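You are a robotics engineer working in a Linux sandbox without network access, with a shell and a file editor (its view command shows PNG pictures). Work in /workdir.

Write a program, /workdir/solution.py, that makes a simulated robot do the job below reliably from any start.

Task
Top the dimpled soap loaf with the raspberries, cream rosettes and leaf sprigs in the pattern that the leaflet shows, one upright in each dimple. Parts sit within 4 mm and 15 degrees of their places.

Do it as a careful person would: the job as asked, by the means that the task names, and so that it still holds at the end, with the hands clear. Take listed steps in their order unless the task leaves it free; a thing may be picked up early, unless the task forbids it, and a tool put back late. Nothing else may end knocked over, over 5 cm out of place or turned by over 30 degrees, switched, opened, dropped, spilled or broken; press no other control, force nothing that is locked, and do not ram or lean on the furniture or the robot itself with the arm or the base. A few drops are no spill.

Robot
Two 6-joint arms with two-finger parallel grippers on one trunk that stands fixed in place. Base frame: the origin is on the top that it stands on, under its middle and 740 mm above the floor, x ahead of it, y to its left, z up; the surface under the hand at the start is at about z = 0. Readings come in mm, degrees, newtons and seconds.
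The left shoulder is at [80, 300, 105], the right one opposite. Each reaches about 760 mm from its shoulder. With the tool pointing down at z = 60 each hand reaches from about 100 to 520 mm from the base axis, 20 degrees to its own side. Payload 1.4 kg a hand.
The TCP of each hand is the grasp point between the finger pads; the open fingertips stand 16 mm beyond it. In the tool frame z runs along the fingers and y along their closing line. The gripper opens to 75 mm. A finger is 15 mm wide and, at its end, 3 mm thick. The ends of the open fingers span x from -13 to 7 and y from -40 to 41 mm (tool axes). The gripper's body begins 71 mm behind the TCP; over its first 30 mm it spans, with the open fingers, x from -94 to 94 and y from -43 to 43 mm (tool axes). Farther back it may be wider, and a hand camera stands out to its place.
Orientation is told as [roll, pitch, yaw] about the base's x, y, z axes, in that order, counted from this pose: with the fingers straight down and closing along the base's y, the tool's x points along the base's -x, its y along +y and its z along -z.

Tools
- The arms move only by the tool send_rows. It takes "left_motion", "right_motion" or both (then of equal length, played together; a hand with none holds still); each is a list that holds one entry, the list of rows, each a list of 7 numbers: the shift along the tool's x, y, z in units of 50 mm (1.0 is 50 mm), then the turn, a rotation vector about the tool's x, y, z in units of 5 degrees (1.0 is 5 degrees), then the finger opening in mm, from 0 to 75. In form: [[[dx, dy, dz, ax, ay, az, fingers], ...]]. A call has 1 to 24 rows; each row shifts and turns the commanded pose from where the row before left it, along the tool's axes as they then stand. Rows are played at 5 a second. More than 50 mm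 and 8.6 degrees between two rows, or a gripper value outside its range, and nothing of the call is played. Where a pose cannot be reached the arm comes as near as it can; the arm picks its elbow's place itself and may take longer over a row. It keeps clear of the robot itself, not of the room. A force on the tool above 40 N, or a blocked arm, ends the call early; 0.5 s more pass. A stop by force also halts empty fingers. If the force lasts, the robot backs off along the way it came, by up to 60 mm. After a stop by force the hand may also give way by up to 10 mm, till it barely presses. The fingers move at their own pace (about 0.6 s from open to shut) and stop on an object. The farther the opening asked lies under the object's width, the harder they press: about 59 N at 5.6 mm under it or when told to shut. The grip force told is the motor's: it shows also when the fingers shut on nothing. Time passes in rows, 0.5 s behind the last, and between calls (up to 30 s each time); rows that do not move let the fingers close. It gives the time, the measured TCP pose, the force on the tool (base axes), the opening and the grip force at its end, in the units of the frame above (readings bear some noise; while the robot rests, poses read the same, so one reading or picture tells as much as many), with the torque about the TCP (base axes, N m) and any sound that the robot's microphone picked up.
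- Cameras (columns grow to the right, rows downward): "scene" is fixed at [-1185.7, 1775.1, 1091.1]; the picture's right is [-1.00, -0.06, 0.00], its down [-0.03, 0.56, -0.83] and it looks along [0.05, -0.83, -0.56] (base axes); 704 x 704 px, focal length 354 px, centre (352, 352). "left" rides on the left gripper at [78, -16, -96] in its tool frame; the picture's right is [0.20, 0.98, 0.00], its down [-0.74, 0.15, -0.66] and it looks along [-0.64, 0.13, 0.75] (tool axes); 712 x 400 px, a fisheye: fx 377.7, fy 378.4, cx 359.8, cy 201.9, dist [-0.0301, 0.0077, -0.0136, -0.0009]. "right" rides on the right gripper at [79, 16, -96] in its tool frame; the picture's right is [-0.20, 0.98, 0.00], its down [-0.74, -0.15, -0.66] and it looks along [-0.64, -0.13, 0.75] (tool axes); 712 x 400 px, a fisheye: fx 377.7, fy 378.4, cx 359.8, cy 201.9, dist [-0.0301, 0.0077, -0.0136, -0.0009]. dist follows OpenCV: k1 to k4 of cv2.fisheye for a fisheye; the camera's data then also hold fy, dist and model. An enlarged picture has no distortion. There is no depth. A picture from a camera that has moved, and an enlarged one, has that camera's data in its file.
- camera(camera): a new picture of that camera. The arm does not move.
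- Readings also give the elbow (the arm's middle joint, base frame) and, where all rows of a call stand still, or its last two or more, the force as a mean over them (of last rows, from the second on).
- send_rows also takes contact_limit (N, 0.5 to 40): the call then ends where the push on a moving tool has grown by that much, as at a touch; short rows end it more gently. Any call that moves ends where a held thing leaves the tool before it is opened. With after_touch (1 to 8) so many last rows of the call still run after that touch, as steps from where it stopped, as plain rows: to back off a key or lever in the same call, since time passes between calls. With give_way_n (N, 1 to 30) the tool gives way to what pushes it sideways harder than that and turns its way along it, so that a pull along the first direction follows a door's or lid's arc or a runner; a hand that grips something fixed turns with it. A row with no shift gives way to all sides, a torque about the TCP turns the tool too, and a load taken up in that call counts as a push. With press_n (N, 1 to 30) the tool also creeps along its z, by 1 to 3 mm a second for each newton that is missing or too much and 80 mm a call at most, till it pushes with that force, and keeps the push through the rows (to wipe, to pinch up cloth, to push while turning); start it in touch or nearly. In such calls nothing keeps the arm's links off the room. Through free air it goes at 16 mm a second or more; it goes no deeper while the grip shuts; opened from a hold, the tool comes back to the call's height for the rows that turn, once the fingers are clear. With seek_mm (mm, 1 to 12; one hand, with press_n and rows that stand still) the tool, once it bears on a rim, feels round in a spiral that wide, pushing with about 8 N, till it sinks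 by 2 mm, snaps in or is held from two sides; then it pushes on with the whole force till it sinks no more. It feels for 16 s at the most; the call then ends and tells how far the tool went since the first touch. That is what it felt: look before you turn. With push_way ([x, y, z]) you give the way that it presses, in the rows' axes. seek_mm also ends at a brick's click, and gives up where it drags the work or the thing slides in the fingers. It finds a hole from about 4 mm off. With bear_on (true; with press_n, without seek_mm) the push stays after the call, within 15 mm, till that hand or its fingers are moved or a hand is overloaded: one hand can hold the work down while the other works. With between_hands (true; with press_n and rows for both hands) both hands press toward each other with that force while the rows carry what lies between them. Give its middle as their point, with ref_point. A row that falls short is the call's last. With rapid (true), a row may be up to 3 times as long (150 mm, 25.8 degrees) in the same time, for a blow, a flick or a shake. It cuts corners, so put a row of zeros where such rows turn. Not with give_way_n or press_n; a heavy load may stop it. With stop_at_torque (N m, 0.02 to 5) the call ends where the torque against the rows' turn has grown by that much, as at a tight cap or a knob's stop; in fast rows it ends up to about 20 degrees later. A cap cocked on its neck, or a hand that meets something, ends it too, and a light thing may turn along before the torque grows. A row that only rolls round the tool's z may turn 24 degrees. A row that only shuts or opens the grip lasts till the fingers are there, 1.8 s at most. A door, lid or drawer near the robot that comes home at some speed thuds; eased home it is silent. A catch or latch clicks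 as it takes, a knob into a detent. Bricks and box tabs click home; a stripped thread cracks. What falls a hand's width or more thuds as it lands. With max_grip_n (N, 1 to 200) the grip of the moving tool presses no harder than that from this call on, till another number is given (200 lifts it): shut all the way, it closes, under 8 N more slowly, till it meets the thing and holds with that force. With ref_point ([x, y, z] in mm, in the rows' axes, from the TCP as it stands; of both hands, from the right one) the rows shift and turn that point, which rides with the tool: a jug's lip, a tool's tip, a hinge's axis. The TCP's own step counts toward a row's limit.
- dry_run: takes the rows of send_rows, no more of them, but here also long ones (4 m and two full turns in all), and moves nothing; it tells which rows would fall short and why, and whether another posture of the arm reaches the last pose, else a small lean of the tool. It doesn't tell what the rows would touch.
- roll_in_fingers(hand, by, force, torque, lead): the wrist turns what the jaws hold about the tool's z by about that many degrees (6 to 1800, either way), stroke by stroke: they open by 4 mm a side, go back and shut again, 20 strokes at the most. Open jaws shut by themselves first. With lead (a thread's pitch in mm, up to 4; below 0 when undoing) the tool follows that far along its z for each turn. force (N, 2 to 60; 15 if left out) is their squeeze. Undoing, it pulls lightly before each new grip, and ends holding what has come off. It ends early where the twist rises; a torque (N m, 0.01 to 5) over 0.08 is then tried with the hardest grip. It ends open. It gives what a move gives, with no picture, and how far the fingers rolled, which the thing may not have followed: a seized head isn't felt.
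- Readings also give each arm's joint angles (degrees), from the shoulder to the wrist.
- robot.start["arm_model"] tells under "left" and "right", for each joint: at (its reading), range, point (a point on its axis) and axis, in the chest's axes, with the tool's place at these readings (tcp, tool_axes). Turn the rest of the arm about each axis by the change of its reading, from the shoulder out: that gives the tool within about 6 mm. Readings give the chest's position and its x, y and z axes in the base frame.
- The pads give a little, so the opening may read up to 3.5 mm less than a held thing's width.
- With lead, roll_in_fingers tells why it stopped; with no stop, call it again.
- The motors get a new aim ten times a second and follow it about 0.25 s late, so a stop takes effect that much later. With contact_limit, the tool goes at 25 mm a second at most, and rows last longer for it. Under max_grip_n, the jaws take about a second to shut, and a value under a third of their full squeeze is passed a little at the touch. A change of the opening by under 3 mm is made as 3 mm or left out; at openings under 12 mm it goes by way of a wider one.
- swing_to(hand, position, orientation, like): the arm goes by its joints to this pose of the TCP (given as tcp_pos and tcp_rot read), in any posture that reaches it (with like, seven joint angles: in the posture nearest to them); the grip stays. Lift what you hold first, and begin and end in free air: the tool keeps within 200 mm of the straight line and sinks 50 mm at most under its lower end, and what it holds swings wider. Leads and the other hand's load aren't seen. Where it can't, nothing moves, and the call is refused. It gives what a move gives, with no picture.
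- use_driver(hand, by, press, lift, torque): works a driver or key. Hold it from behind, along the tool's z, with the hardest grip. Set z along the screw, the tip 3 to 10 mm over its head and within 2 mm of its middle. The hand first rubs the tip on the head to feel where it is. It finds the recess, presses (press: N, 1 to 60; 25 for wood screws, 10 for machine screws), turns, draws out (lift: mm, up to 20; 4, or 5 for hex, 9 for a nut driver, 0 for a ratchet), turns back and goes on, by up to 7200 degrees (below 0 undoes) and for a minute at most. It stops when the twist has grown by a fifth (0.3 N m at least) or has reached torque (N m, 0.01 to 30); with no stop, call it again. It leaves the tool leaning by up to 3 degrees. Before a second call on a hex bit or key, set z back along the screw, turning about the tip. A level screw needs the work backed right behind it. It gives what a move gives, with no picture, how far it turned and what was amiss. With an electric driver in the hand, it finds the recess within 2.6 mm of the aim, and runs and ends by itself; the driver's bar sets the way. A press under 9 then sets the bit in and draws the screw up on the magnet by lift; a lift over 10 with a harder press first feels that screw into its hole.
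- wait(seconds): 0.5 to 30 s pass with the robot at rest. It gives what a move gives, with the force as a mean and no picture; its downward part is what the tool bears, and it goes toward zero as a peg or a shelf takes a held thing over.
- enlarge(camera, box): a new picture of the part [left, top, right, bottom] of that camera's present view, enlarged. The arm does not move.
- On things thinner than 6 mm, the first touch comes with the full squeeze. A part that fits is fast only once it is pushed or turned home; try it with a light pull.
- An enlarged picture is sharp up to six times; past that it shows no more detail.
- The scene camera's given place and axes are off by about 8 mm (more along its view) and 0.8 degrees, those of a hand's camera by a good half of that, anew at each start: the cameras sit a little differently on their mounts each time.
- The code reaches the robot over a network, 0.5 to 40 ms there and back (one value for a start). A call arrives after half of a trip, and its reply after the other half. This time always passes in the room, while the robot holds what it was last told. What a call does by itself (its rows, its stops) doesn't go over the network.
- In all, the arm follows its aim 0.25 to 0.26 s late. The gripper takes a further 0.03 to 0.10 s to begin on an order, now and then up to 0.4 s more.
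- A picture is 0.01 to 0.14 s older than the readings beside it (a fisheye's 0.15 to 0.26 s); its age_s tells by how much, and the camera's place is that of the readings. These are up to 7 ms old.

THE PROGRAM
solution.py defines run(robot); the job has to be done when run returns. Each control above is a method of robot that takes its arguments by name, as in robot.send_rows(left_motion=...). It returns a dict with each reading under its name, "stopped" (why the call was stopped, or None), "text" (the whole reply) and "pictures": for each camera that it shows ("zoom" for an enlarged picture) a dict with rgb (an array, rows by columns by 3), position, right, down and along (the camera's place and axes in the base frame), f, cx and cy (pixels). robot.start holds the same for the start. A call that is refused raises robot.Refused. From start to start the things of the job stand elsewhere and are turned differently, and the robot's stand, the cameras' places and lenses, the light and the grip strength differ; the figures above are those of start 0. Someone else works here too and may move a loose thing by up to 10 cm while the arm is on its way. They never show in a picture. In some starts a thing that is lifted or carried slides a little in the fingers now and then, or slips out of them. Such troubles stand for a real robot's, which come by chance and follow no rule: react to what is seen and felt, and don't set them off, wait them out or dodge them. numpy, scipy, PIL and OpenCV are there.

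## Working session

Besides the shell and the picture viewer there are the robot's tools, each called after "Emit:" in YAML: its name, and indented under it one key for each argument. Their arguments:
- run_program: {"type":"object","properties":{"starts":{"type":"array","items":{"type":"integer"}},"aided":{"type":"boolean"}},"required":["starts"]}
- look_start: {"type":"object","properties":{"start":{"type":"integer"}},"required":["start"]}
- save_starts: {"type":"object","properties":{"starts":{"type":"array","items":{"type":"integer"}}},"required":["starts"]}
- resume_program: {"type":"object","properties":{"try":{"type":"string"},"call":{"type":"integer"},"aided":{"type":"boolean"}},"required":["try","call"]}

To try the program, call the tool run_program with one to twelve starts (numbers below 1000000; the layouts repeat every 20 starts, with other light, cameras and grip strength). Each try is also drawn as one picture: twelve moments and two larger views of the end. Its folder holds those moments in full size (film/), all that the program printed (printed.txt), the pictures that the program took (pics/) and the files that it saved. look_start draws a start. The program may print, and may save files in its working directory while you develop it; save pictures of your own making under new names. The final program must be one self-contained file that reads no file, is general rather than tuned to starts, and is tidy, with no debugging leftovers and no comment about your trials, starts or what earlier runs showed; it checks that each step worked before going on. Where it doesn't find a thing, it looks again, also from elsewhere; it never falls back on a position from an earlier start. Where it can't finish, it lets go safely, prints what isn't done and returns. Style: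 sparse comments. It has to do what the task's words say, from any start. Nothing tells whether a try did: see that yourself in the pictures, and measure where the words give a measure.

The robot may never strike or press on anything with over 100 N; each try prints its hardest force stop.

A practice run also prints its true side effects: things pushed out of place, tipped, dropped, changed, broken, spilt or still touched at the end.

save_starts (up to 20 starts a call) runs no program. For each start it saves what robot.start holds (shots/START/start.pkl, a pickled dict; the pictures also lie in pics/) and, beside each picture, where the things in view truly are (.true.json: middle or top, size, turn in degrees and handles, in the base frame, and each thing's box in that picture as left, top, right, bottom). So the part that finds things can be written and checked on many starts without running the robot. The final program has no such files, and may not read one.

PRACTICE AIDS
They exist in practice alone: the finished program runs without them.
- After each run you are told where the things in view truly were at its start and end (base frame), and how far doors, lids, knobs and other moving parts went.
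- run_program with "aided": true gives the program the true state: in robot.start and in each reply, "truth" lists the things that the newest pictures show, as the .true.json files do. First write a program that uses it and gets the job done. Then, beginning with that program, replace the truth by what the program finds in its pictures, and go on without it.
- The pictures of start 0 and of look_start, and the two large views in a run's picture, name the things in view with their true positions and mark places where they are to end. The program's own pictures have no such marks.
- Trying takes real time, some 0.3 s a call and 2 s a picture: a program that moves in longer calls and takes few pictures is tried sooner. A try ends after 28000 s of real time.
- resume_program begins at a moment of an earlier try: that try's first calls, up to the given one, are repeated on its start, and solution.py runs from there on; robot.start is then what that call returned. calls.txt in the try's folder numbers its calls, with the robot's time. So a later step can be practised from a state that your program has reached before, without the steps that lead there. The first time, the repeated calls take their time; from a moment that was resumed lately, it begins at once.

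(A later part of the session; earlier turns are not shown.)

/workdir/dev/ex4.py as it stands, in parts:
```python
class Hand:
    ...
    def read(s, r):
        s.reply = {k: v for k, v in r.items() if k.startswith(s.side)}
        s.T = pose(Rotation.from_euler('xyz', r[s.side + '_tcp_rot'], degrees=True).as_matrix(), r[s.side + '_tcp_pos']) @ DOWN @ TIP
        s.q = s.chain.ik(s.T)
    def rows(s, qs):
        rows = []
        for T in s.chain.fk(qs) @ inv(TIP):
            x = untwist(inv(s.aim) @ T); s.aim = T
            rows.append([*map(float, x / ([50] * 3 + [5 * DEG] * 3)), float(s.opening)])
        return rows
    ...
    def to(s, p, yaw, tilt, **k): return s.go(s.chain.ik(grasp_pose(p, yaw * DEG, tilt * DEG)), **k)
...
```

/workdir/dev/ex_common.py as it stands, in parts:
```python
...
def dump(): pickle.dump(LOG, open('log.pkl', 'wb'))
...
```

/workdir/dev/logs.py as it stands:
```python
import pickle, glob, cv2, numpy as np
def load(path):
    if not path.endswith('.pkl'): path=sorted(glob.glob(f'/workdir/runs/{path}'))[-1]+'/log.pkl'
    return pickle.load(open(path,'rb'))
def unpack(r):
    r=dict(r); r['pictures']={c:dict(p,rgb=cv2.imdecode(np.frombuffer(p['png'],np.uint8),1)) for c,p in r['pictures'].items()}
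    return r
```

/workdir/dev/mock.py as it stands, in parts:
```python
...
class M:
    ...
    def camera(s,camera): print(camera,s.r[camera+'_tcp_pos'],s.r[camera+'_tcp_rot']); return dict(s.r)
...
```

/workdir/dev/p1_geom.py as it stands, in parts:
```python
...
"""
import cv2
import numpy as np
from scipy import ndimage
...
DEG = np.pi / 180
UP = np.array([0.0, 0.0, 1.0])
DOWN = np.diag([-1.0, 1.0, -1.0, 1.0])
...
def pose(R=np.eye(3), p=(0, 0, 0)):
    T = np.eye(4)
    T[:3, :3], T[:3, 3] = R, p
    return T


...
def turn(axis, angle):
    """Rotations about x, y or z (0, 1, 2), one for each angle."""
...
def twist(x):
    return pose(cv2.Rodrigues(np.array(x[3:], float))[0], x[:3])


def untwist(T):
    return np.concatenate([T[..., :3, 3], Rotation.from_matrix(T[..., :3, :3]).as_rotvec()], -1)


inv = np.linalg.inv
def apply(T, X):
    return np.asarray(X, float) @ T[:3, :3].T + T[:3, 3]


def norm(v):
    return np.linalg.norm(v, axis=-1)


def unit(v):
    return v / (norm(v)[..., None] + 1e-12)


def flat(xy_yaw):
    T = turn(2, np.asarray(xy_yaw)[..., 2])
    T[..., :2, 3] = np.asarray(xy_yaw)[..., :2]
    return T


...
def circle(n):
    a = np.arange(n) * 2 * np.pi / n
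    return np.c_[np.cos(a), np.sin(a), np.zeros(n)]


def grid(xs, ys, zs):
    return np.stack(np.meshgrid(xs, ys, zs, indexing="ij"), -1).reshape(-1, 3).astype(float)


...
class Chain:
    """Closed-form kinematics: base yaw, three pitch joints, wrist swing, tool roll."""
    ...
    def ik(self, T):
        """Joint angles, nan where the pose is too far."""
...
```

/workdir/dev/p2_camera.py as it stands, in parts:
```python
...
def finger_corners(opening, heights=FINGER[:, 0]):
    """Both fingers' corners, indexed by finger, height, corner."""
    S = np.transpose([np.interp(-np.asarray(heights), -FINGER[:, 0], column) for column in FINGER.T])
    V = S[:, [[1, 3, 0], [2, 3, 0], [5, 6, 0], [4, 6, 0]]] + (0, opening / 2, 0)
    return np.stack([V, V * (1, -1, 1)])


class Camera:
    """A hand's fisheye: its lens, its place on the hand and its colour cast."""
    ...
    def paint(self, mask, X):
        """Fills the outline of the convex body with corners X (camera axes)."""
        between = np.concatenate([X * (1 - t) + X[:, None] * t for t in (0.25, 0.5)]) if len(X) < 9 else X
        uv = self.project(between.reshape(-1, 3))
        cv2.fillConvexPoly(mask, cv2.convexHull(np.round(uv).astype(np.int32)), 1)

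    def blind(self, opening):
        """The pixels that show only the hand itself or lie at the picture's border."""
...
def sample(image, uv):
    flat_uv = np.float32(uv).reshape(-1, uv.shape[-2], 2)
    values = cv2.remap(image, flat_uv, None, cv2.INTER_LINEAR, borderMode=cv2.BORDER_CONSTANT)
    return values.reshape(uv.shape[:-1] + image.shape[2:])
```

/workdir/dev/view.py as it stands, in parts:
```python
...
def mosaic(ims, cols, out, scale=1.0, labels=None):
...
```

View /workdir/pics/v.png

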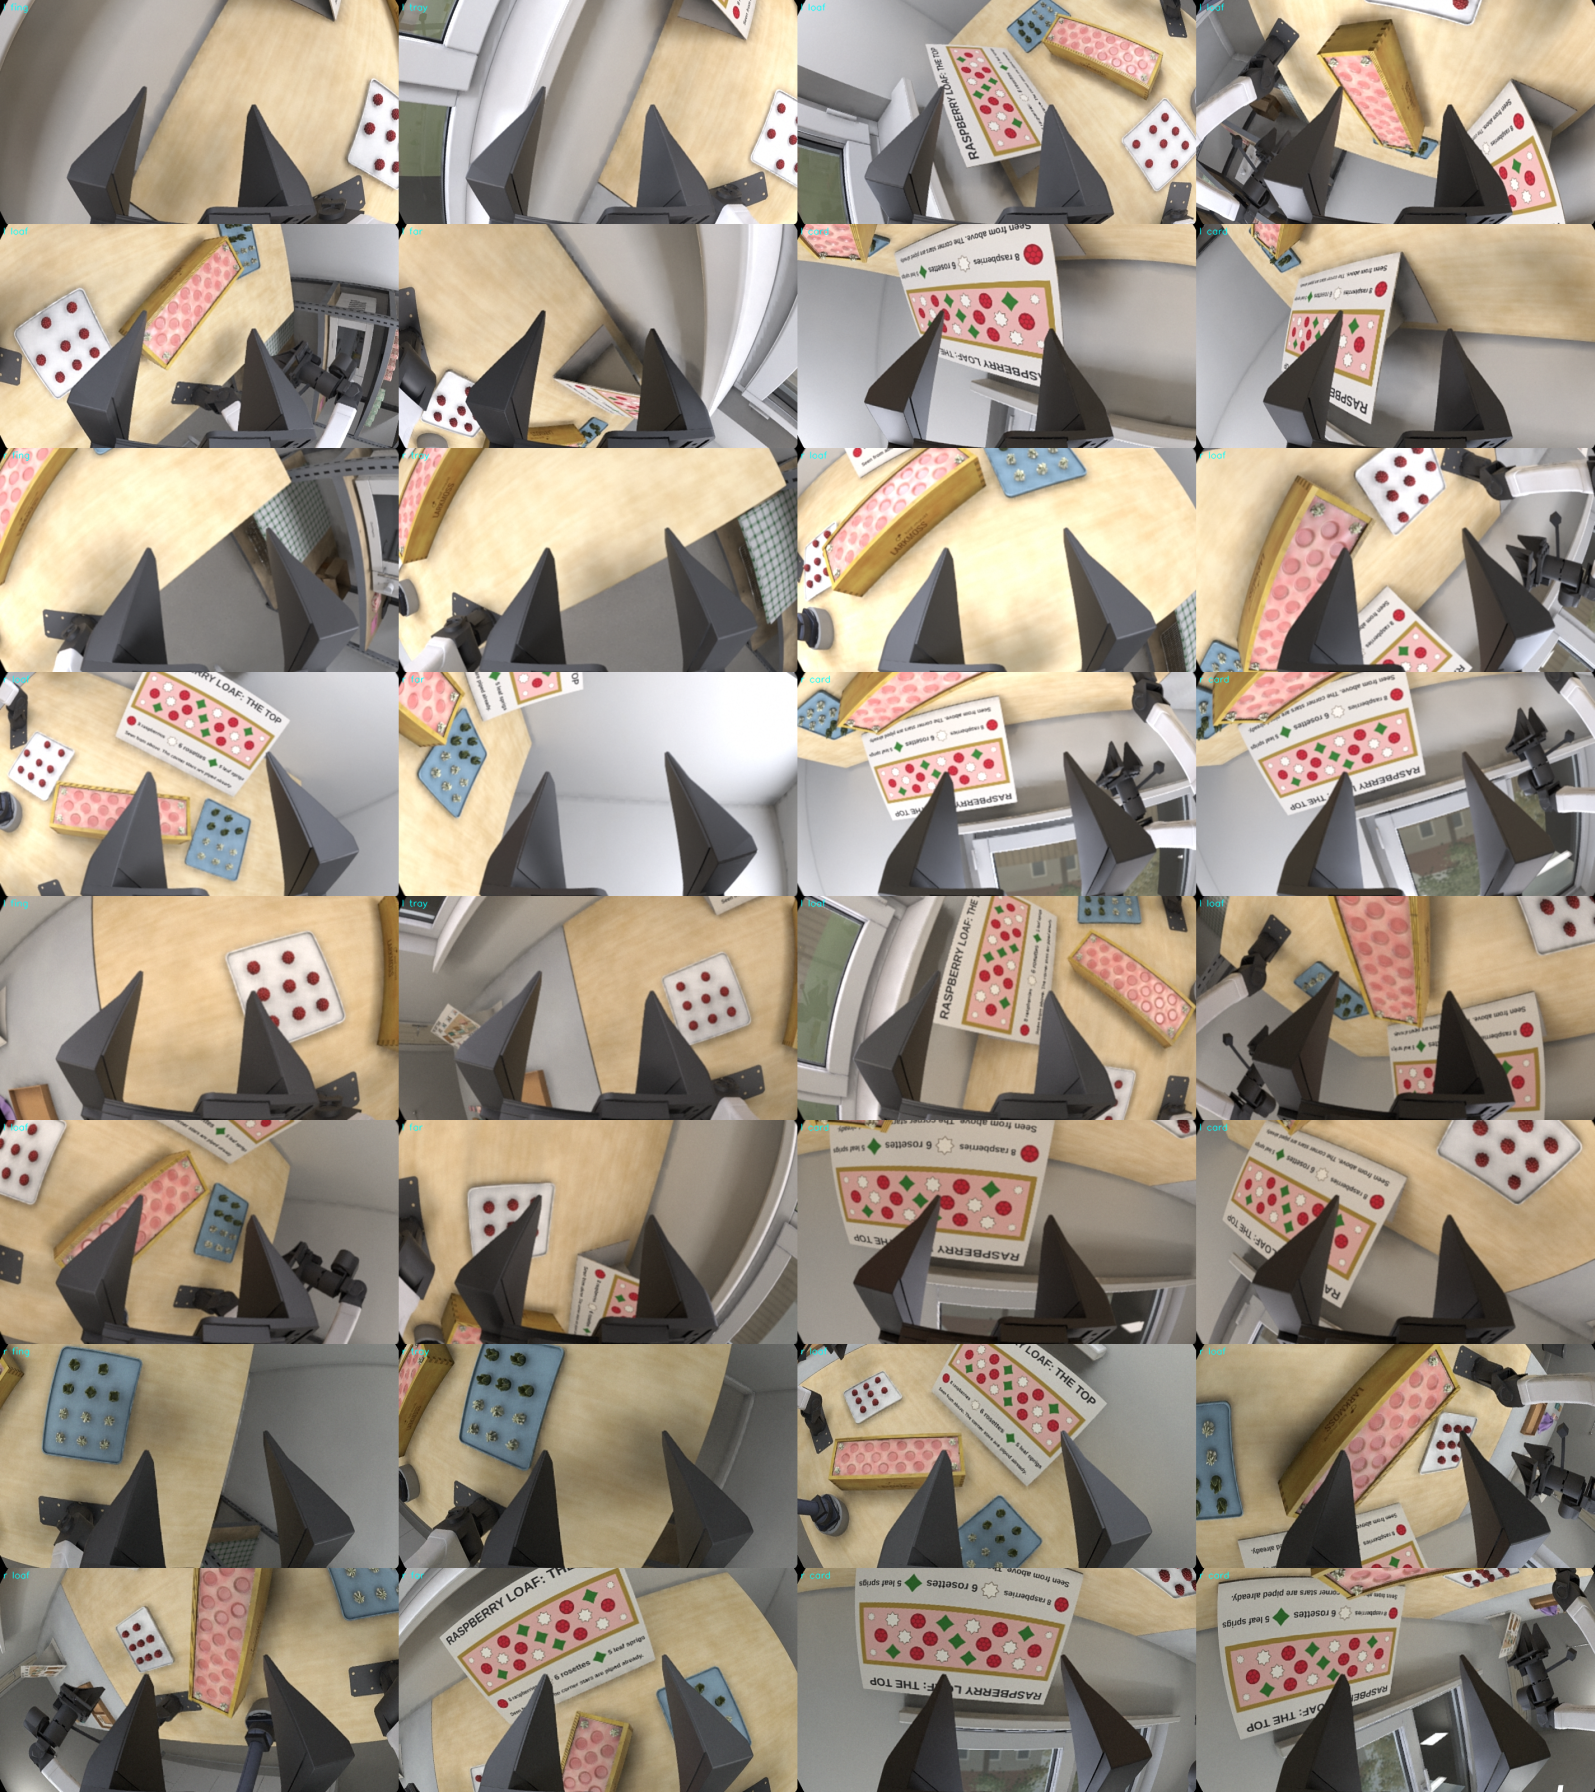

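```bash
cd /workdir/dev; cat > data.py <<'E'
from logs import *
import numpy as np
def survey(S, pat):
    """yields dicts: start, side, tag, q, way, w, data, truth"""
    out=[]
    for path in sorted(glob.glob(f'/workdir/runs/{pat}')):
        L=load(path+'/log.pkl'); start=unpack(L[0][2]); st=path.split('/')[-1]; things={}
        for t,kw,r in L:
            if t in('camera','start'):
                for x in r.get('truth',[]): things[(x['name'],tuple(x['centre']))]=x
        for i,(t,kw,r) in enumerate(L):
            if t=='camera':
                k=L[i-1][2]
                out.append(dict(run=st,start=start,side=k['side'],tag=k['tag_'],q=k['q'],way=k['way'],w=k['w'],data=unpack(r)['pictures'][k['side']],truth=r.get('truth'),things=list(things.values())))
    return out
def old(S,pat='004_start*'):
    out=[]
    for path in sorted(glob.glob(f'/workdir/runs/{pat}')):
        L=pickle.load(open(path+'/log.pkl','rb')); start=L[0][1]; prev={}; way={}
        for t,r,k in L[1:]:
            side=k['side']; rd=k['read']; c=S.Chain(start,side)
            q=c.ik(S.pose(S.Rotation.from_euler('xyz',rd[side+'_tcp_rot'],degrees=True).as_matrix(),rd[side+'_tcp_pos'])@S.DOWN@S.TIP)
            way[side]=np.clip(way.get(side,0)+(q-prev.get(side,q))/(0.15*S.DEG),-1,1); prev[side]=q
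            if side in r['pictures']: out.append(dict(run=path.split('/')[-1],start=start,side=side,tag=t,q=q,way=way[side],w=rd[side+'_grip_width'],data=r['pictures'][side],truth=r.get('truth'),things=r.get('truth')))
    return out
def start_pose(S,start,side): return S.pose(S.Rotation.from_euler('xyz',start[side+'_tcp_rot'],degrees=True).as_matrix(),start[side+'_tcp_pos'])@S.DOWN@S.TIP
def build(*files):
    import types
    m=types.ModuleType('S'); src=''.join(open('/workdir/dev/'+f).read() for f in files); open('/tmp/built.py','w').write(src)
    exec(compile(src,'/tmp/built.py','exec'),m.__dict__); return m
E
python3 - <<'E'
from data import *
S=build('p1_geom.py','p2_camera.py')
np.set_printoptions(precision=2,suppress=True,linewidth=170)
D=survey(S,'006_*'); rows={}
for d in D:
    f=np.log(cv2.GaussianBlur(d['data']['rgb'].astype(np.float32),(0,0),1)+6); a=f[...,0]-f[...,1]; b=f[...,1]-f[...,2]
    m=(a>0)&(a<.28)&(b>.12)&(b<.5)&(f[...,1]>4.3)
    rows.setdefault((d['run'],d['side']),[]).append('%.2f/%.2f/%3d(%2d%%)'%(np.median(a[m]),np.median(b[m]),np.exp(np.median(f[...,1][m])),m.mean()*100))
for k,v in rows.items(): print(k[0][4:],k[1][0],' '.join(v[2:]))
E
```

```text
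start13 l 0.14/0.25/201(49%) 0.14/0.25/177(37%) 0.14/0.25/173(28%) 0.14/0.25/172(33%) 0.14/0.26/167(36%) 0.14/0.24/178(44%) 0.14/0.24/159(15%) 0.14/0.25/169(31%)
start13 r 0.09/0.24/165(36%) 0.09/0.24/158(45%) 0.10/0.23/171(29%) 0.10/0.23/164(35%) 0.10/0.23/173(34%) 0.10/0.24/169(38%) 0.10/0.22/164(10%) 0.10/0.22/161(10%)
start3 l 0.09/0.22/168(49%) 0.09/0.22/182(39%) 0.09/0.23/164(29%) 0.09/0.25/154(29%) 0.09/0.24/157(37%) 0.09/0.22/172(32%) 0.09/0.24/154( 9%) 0.09/0.23/154(22%)
start3 r 0.08/0.28/151(31%) 0.08/0.27/179(38%) 0.08/0.27/171(50%) 0.08/0.26/168(39%) 0.08/0.26/166(36%) 0.08/0.28/157(38%) 0.08/0.27/162(11%) 0.08/0.27/167(11%)
start5 l 0.11/0.19/201(43%) 0.10/0.19/214(26%) 0.10/0.19/204(25%) 0.10/0.19/212(33%) 0.09/0.19/213(39%) 0.11/0.19/200(33%) 0.11/0.20/196( 9%) 0.11/0.20/186(30%)
start5 r 0.07/0.18/241(40%) 0.08/0.18/233(50%) 0.07/0.19/242(52%) 0.10/0.19/214(35%) 0.10/0.19/216(31%) 0.09/0.19/232(17%) 0.10/0.19/219(15%) 0.10/0.19/184( 5%)
start9 l 0.14/0.25/186(47%) 0.14/0.26/177(38%) 0.14/0.25/148(30%) 0.14/0.26/154(29%) 0.14/0.26/148(36%) 0.14/0.26/159(38%) 0.14/0.25/138(12%) 0.15/0.26/167(24%)
start9 r 0.12/0.25/148(31%) 0.12/0.24/172(42%) 0.12/0.24/183(32%) 0.13/0.25/181(40%) 0.13/0.25/179(37%) 0.12/0.25/166(40%) 0.13/0.24/156(10%) 0.12/0.24/150( 9%)
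```

```bash
cd /workdir/dev; python3 - <<'E'
from data import *; from view import *
S=build('p1_geom.py','p2_camera.py')
L=pickle.load(open('../runs/004_start1/log.pkl','rb'))+pickle.load(open('../runs/004_start7/log.pkl','rb'))
z=[r['pictures']['zoom']['rgb'] for t,r,k in L if t=='trayz']
mosaic(z,3,'../pics/v.png',0.65)
D=[d for d in old(S) if d['tag']=='tray' and d['side']=='right']
ims=[]
for d in D[1::4][:4]:
    im=d['data']['rgb'][:260,170:560]
    f=np.log(cv2.GaussianBlur(im.astype(np.float32),(0,0),.8)+6); a=f[...,0]-f[...,1]; b=f[...,1]-f[...,2]
    u=lambda x,lo,hi:np.uint8(np.clip((x-lo)/(hi-lo),0,1)*255)
    ims+=[im,u(a,-.4,.4),u(b,-.3,.7),u(a+b,-.5,.7)]
mosaic(ims,4,'../pics/v2.png',1)
E
```

```text
(no output)
```

View /workdir/pics/v.png

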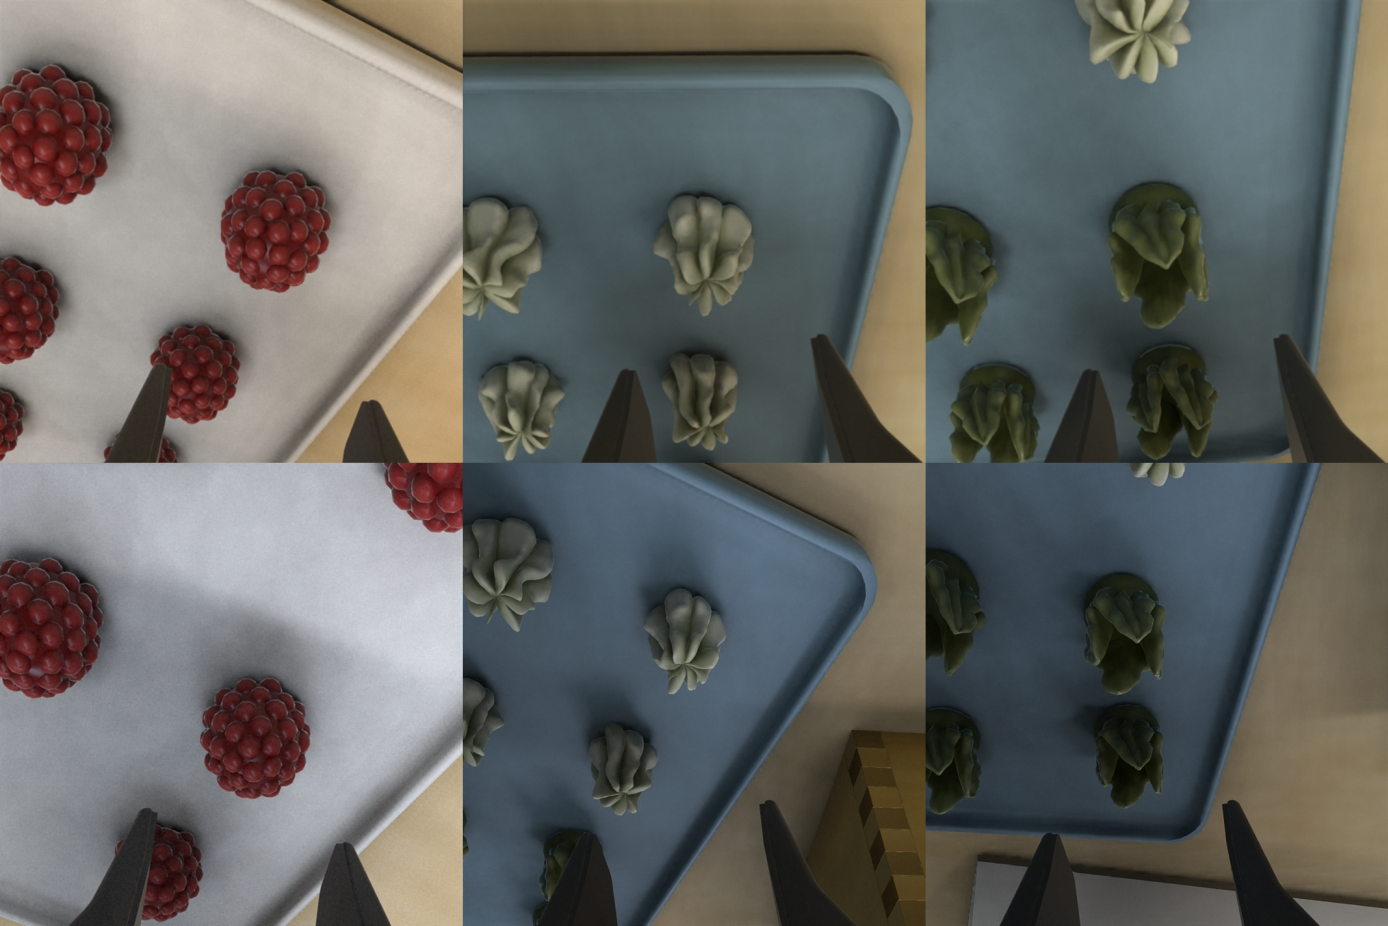

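View /workdir/pics/v2.png

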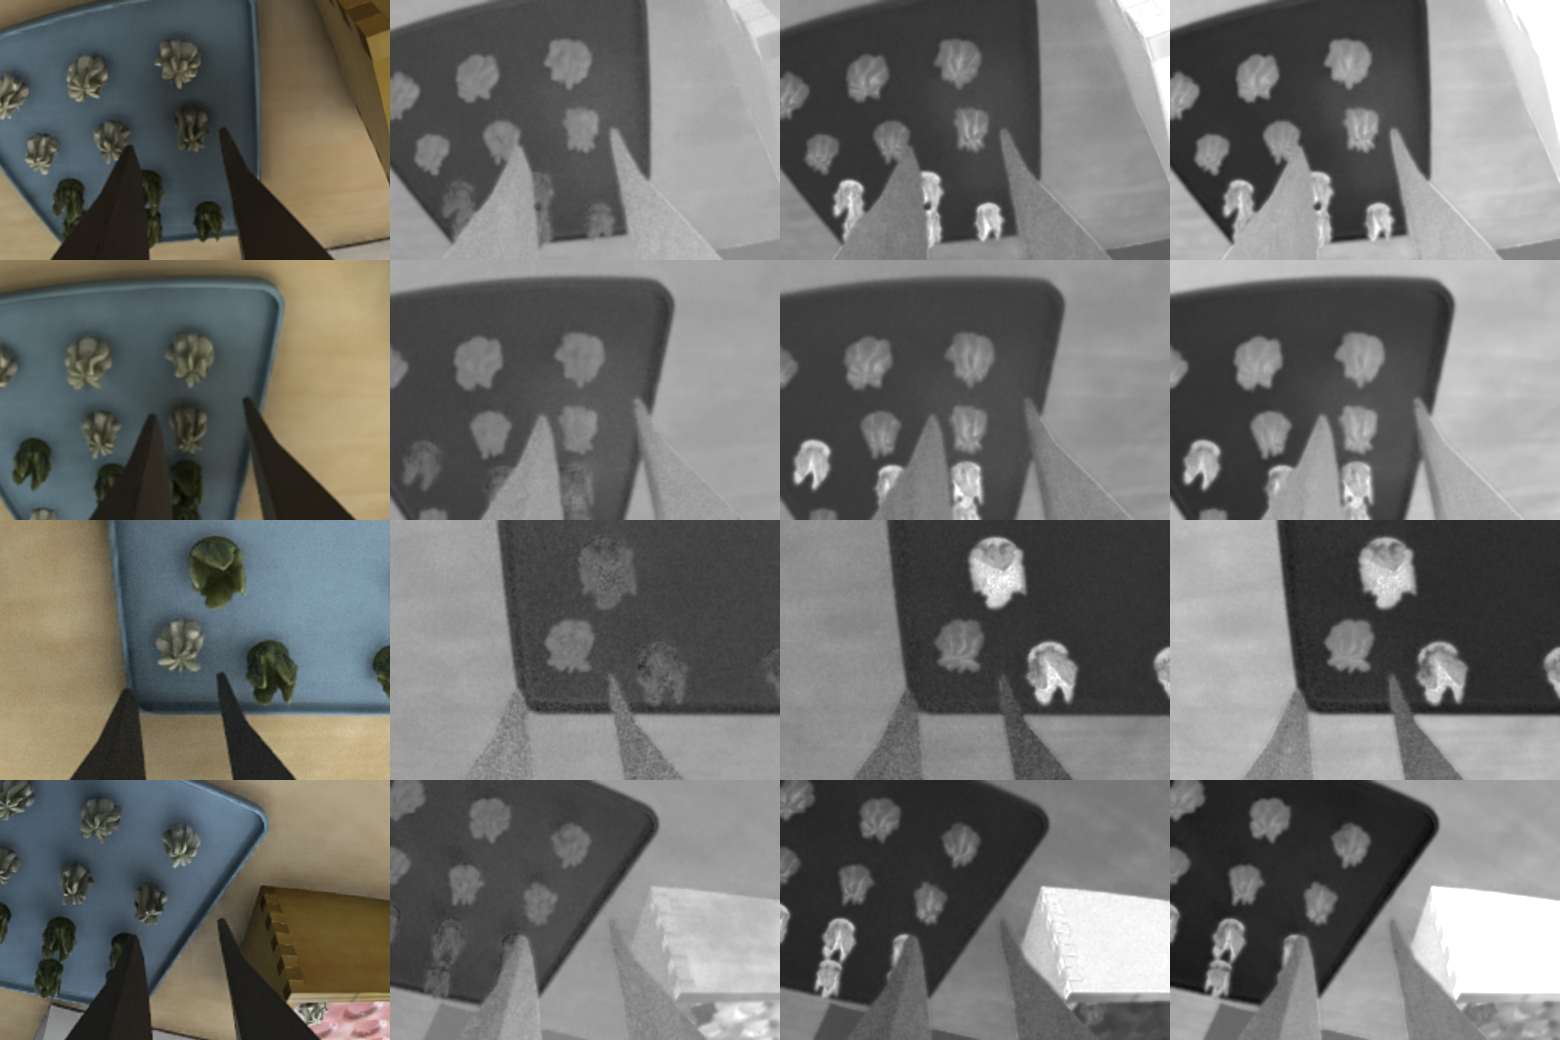

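```bash
cd /workdir/dev; cat > p3_track.py <<'E'


# Weights on log red, green and blue.
RED, YELLOW, PINK = np.float32([[1, -1, 0], [0, 1, -1], [1, -1.35, 0.35]])
LIGHT = np.float32([1, 1, 1]) / 3


class Picture:
    def __init__(self, camera, rgb, opening, hand_pose):
        self.camera, self.opening = camera, opening
        self.tone = np.log(cv2.GaussianBlur(np.float32(rgb), (0, 0), 0.7) + 6) - camera.cast
        self.blind = camera.blind(opening)
        self.put(hand_pose)

    def put(self, hand_pose):
        self.hand, self.eye = hand_pose, hand_pose @ self.camera.mount
        self.view = inv(self.eye)

    def project(self, X):
        return self.camera.project(apply(self.view, X))

    def hit(self, uv, z):
        """Where the pixels' rays meet the height z."""
        rays = self.camera.rays(uv) @ self.eye[:3, :3].T
        return self.eye[:3, 3] + rays * (self.eye[2, 3] - z) / np.maximum(-rays[..., 2:], 1e-3)

    def free(self, bodies=()):
        """Each pixel's distance from what the hand and these convex bodies hide."""
        mask = self.blind.copy()
        for X in bodies:
            self.camera.paint(mask, apply(self.view, X))
        return cv2.distanceTransform(1 - mask, cv2.DIST_L2, 3)


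# ---------------------------------------------------------------- fitting outlines to pictures

Outline = namedtuple("Outline", "points along inward mix group")
Fit = namedtuple("Fit", "T information group found")


def find_edges(picture, free, T, outline, window):
    """Looks across each visible outline point for the step of its colour mix."""
    uv = picture.project(apply(T, outline.points))
    along = unit(picture.project(apply(T, outline.points + outline.along)) - uv)
    normal = along[:, ::-1] * (1, -1)
    scale = ((picture.project(apply(T, outline.points + outline.inward)) - uv) * normal).sum(1)
    normal, scale = normal * np.sign(scale)[:, None], np.abs(scale)
    seen = np.flatnonzero((sample(free, uv) > 4) & (scale > 0.35) & (scale < 30))
    if len(seen) == 0:
        return seen, uv[seen], normal[seen], scale[seen], scale[seen]
    uv, along, normal = uv[seen], along[seen], normal[seen]
    reach = np.clip(window * scale[seen], 1.5, 45)[:, None]
    step = 0.5 * max(1, window / 3)
    offsets = step * np.arange(-int(reach.max() / step) - 8, int(reach.max() / step) + 9)
    lines = uv[:, None] + offsets[:, None] * normal[:, None]
    tones = sum(sample(picture.tone, lines + k * along[:, None]) for k in (-1.5, 0, 1.5)) / 3
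    slope = ndimage.gaussian_filter1d((tones @ outline.mix[seen, :, None])[..., 0], 2, order=1) * 5
    peak = (slope >= np.roll(slope, 1, 1)) & (slope >= np.roll(slope, -1, 1))
    merit = slope * np.exp(-0.5 * (offsets / reach) ** 2) * (peak & (np.abs(offsets) <= reach) & (sample(free, lines) > 3))
    rows, best = np.arange(len(seen)), np.clip(merit.argmax(1), 1, len(offsets) - 2)
    a, b, c = (slope[rows, best + k] for k in (-1, 0, 1))
    at = offsets[best] + step * np.clip(0.5 * (a - c) / (a - 2 * b + c - 1e-9), -1, 1)
    weight = np.clip(b, 0, 1) * (merit[rows, best] > 0.15)
    return seen, uv + at[:, None] * normal, normal, weight, reach[:, 0]


def fit_outline(views, start, pivot, spread, windows):
    """Moves a model from its starting pose till its outline lies on the edges in the pictures.

    views: (picture, free, outline_for(eye, window)); spread: the expected error about the pivot's axes.
    """
    x, prior = np.zeros(6), np.diag(1 / np.square(spread))
    rest = inv(pivot) @ start

    def misses(x):
        T = pivot @ twist(x) @ rest
        return np.concatenate([((p.project(apply(T, X)) - uv) * n).sum(1) for p, X, uv, n in edges])

    for window in windows:
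        T, edges, extras = pivot @ twist(x) @ rest, [], []
        for picture, free, outline_for in views:
            outline = outline_for((inv(T) @ picture.eye)[:3, 3], window)
            seen, uv, normal, weight, reach = find_edges(picture, free, T, outline, window)
            edges.append((picture, outline.points[seen], uv, normal))
            extras.append((weight, np.maximum(reach / 3, 0.8), outline.group[seen]))
        weight, tolerance, group = map(np.concatenate, zip(*extras))
        for _ in range(3):
            r = misses(x)
            J = np.transpose([(misses(x + d) - r) / 1e-4 for d in np.eye(6) * 1e-4])
            WJ = J.T * weight / (1 + (r / tolerance) ** 2) ** 2 / tolerance ** 2 / 2
            x = x - np.linalg.solve(WJ @ J + prior, WJ @ r + prior @ x)
    found = (np.abs(misses(x)) < 1.8 * tolerance) & (weight > 0.25)
    return Fit(pivot @ twist(x) @ rest, WJ @ J + prior, group, found)


def silhouette(V, eye, spacing):
    """Points, tangents and inward ways along the outline of the convex body with corners V."""
    ahead = unit(V.mean(0) - eye)
    across = unit(np.cross(ahead, (0.3, 0.9, 0.1)))
    xy = (V - eye) @ np.c_[across, np.cross(ahead, across)] / ((V - eye) @ ahead)[:, None]
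    ring = V[cv2.convexHull(np.float32(xy * 100), returnPoints=False)[:, 0]]
    ring = np.r_[ring, ring[:1]]
    run = np.r_[0, np.cumsum(norm(np.diff(ring, axis=0)))]
    at = np.arange(spacing / 2, run[-1], spacing)
    points = np.transpose([np.interp(at, run, column) for column in ring.T])
    along = unit(np.diff(ring, axis=0))[np.searchsorted(run, at) - 1]
    return points, along, unit(np.cross(points - eye, along))


def finger_outline(opening, eye, window):
    pieces = []
    for V in finger_corners(opening):
        for k, spacing in enumerate((1.2, 4)):
            points, along, inward = silhouette(V[k:k + 2].reshape(-1, 3), eye, spacing)
            keep = (np.abs(along[:, 2]) > 0.1) | (points[:, 2] > -1)
            pieces.append((points[keep], along[keep], inward[keep]))
    points, along, inward = map(np.concatenate, zip(*pieces))
    return Outline(points, along, inward, np.tile(-3 * LIGHT, (len(points), 1)), np.zeros(len(points), int))


def fit_fingers(pictures):
    """Where the fingers truly stand in the frame that the camera's given place refers to."""
    views = []
    for picture in pictures:
        picture.put(np.eye(4))
        free = np.pad(np.full(np.subtract(picture.camera.shape, 12), 9, np.float32), 6)
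        views.append((picture, free, partial(finger_outline, picture.opening)))
    spread = np.r_[3.5, 3.5, 6, [0.2 * DEG] * 3]
    return fit_outline(views, np.eye(4), pictures[0].eye, spread, (8, 6, 4, 2.5, 1.5, 1, 0.7))


# ---------------------------------------------------------------- the loaf

SOAP_Z, RIM_Z, DIMPLE_RADIUS = 78.0, 84.0, 13.1
INNER, OUTER = np.array([157.2, 45.1]), np.array([166.0, 54.4])
DIMPLES = np.array([(42 * (i - (n - 1) / 2), y, SOAP_Z) for y, n in ((27, 6), (0, 7), (-27, 6)) for i in range(n)])
STARS = grid((-145, 145), (-33, 33), [SOAP_Z])
ENDS, SIDES, HOLLOWS = 0, 1, 2


def loaf_outline(eye, window):
    pieces = []
    for axis, sign, half in product((0, 1), (-1, 1), (INNER, OUTER)):
        near, way = sign * eye[axis] > half[axis], sign * np.eye(3)[axis]
        if half is INNER:
            z, inward, mix = RIM_Z if near else SOAP_Z + 1.1, way, 3 * (YELLOW - PINK)
        else:
            z, inward, mix = 0 if near else RIM_Z, -way, 3 * YELLOW
        along = np.eye(3)[1 - axis]
        for t in np.linspace(4 - half[1 - axis], half[1 - axis] - 4, (18, 64)[axis]):
            pieces.append((way * half[axis] + t * along + z * UP, along, inward, mix, axis))
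    if window < 7:
        mix = 12 * PINK if window > 2.5 else DMIX
        for (i, centre), way in product(enumerate(DIMPLES), circle(24)):
            pieces.append((centre + DIMPLE_RADIUS * way, way[[1, 0, 2]] * (1, -1, 1), -way, mix, HOLLOWS + i))
    return Outline(*map(np.array, zip(*pieces)))
DMIX = 6 * PINK - (0, 6, 0)


def fit_loaf(picture, guess, bodies, windows):
    fit = fit_outline([(picture, picture.free(bodies), loaf_outline)], guess, picture.hand,
                      np.r_[[20] * 3, [0.06] * 3], windows)
    return fit


def guess_loaf(picture, bodies):
    """Likely poses of the loaf: pink rectangles of its size in a plan of the table."""
    cell = 4
    xs, ys = np.arange(-100, 760, cell), np.arange(-600, 600, cell)
    uv = picture.project(grid(xs, ys, [SOAP_Z])).reshape(len(xs), len(ys), 2)
    pink = sample(picture.tone @ PINK, uv)
    plan = np.float32(np.clip(np.minimum(pink - 0.15, 0.75 - pink) * 15, -1, 1) * (sample(picture.free(bodies), uv) > 3))
    offsets = np.arange(-50, 51) * cell
    best, best_yaw = np.full(plan.shape, -1.0), np.zeros(plan.shape)
    for yaw in np.arange(0, 180, 3) * DEG:
        out = (np.abs(apply(turn(2, -yaw), grid(offsets, offsets, [0]))[:, :2]) - INNER).max(1)
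        kernel = np.float32(out < -3) - 0.7 * ((out > 3) & (out < 24))
        score = cv2.filter2D(plan, -1, kernel.reshape(101, 101) / np.sum(out < -3), borderType=cv2.BORDER_CONSTANT)
        best_yaw[score > best] = yaw
        best = np.maximum(best, score)
    peaks = np.argwhere((best == ndimage.maximum_filter(best, 31)) & (best > 0.35))
    return [flat((xs[i], ys[j], best_yaw[i, j])) for i, j in sorted(peaks, key=lambda p: -best[tuple(p)])[:3]]
E
python3 - <<'E'
s=open('/workdir/dev/p1_geom.py').read()
s=s.replace("import cv2\n","from collections import namedtuple\nfrom functools import partial\nfrom itertools import product\n\nimport cv2\n")
open('/workdir/dev/p1_geom.py','w').write(s)
E
cat > t9.py <<'E'
from data import *; from view import *
import time
S=build('p1_geom.py','p2_camera.py','p3_track.py')
np.set_printoptions(precision=2,suppress=True,linewidth=170)
D=survey(S,'006_*')+old(S)
FP=pickle.load(open('fing.pkl','rb'))[1]
cams={}
for key in sorted({(d['run'],d['side']) for d in D}):
    ds=[d for d in D if (d['run'],d['side'])==key]; st=ds[0]['start']; side=key[1]
    cam=S.Camera(st['pictures'][side],start_pose(S,st,side))
    P=[S.Picture(cam,d['data']['rgb'],d['w'],np.eye(4)) for d in ds if d['tag']=='fing' and d['w']>10]
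    t=time.time(); f=S.fit_fingers(P); m=S.inv(f.T)@cam.mount
    ref=S.inv(S.TIP)@FP[(int(key[0].split('start')[1]),side)]
    print(key,S.untwist(f.T)/([1]*3+[S.DEG]*3),'vs old',S.untwist(m@S.inv(ref))/([1]*3+[S.DEG]*3),len(f.found),f.found.mean().round(2),round(time.time()-t,2))
    cam.mount=m; cams[key]=m
pickle.dump(cams,open('mounts.pkl','wb'))
im=D[0]['data']['rgb']; m=im.max(2)<3; v,u=np.nonzero(m); r=np.hypot(u-360,v-202); print(np.percentile(r[r>300],[0,1,10]))
E
python3 t9.py
```

```text
('004_start0', 'left') [ 7.35 -1.56 -6.44 -0.04 -0.41 -0.12] vs old [-0.04  0.07  0.44  0.01  0.02  0.03] 676 0.97 0.07
('004_start0', 'right') [ 4.31 -3.48  3.74 -0.08  0.05 -0.11] vs old [ 0.02  0.04  0.65 -0.03  0.17  0.01] 670 0.89 0.07
('004_start1', 'left') [  3.59   2.94 -11.2   -0.12  -0.34  -0.16] vs old [-0.04  0.1   0.53  0.01  0.05  0.06] 646 0.97 0.07
('004_start1', 'right') [-1.62  4.21  1.89 -0.03 -0.36 -0.23] vs old [-0.02  0.04  0.8  -0.03  0.2   0.02] 685 0.92 0.07
('004_start2', 'left') [3.27 2.84 1.   0.01 0.38 0.11] vs old [0.07 0.07 0.36 0.03 0.16 0.1 ] 668 0.91 0.07
('004_start2', 'right') [-3.51 -6.04 -0.77 -0.38 -0.15  0.11] vs old [-0.03  0.04  0.6  -0.03  0.13  0.04] 655 0.98 0.07
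('004_start7', 'left') [ 0.57  0.1  -1.16  0.24 -0.12 -0.08] vs old [-0.    0.08  0.49  0.02  0.08  0.06] 679 0.97 0.07
('004_start7', 'right') [-9.04 -6.32 15.49  0.26 -0.05  0.03] vs old [-0.05  0.01  0.6  -0.    0.12  0.  ] 674 0.93 0.07
('006_start13', 'left') [-3.77 -2.4   4.26 -0.04 -0.23  0.23] vs old [-0.14  0.    0.49  0.05  0.1  -0.  ] 512 0.92 0.05
('006_start13', 'right') [-4.31  2.12 -7.12  0.15 -0.21  0.3 ] vs old [-0.21 -0.08  0.48 -0.11  0.06 -0.19] 494 0.96 0.06
('006_start3', 'left') [-11.1    2.51   4.56  -0.31  -0.21   0.04] vs old [ 0.   -0.04  0.15  0.12  0.04  0.05] 508 0.9 0.06
('006_start3', 'right') [-2.77  0.62  3.07  0.02  0.11  0.35] vs old [-0.11 -0.07  0.18 -0.13  0.02 -0.2 ] 510 0.93 0.05
('006_start5', 'left') [-11.96   1.52   3.79   0.45  -0.22  -0.01] vs old [-0.14 -0.02  0.35 -0.1   0.04 -0.15] 507 0.97 0.05
('006_start5', 'right') [-1.74  3.74 -4.75 -0.03 -0.03  0.02] vs old [-0.08 -0.01  0.2  -0.04  0.04 -0.08] 500 0.74 0.05
('006_start9', 'left') [-1.77 -0.69  4.87  0.38 -0.12 -0.16] vs old [0.01 0.08 0.29 0.   0.1  0.05] 515 0.93 0.05
('006_start9', 'right') [ 5.39  1.7  -4.41  0.43  0.06  0.08] vs old [-0.35 -0.09  0.73 -0.18  0.07 -0.19] 504 0.94 0.05
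[402.49 402.5  403.03]
```

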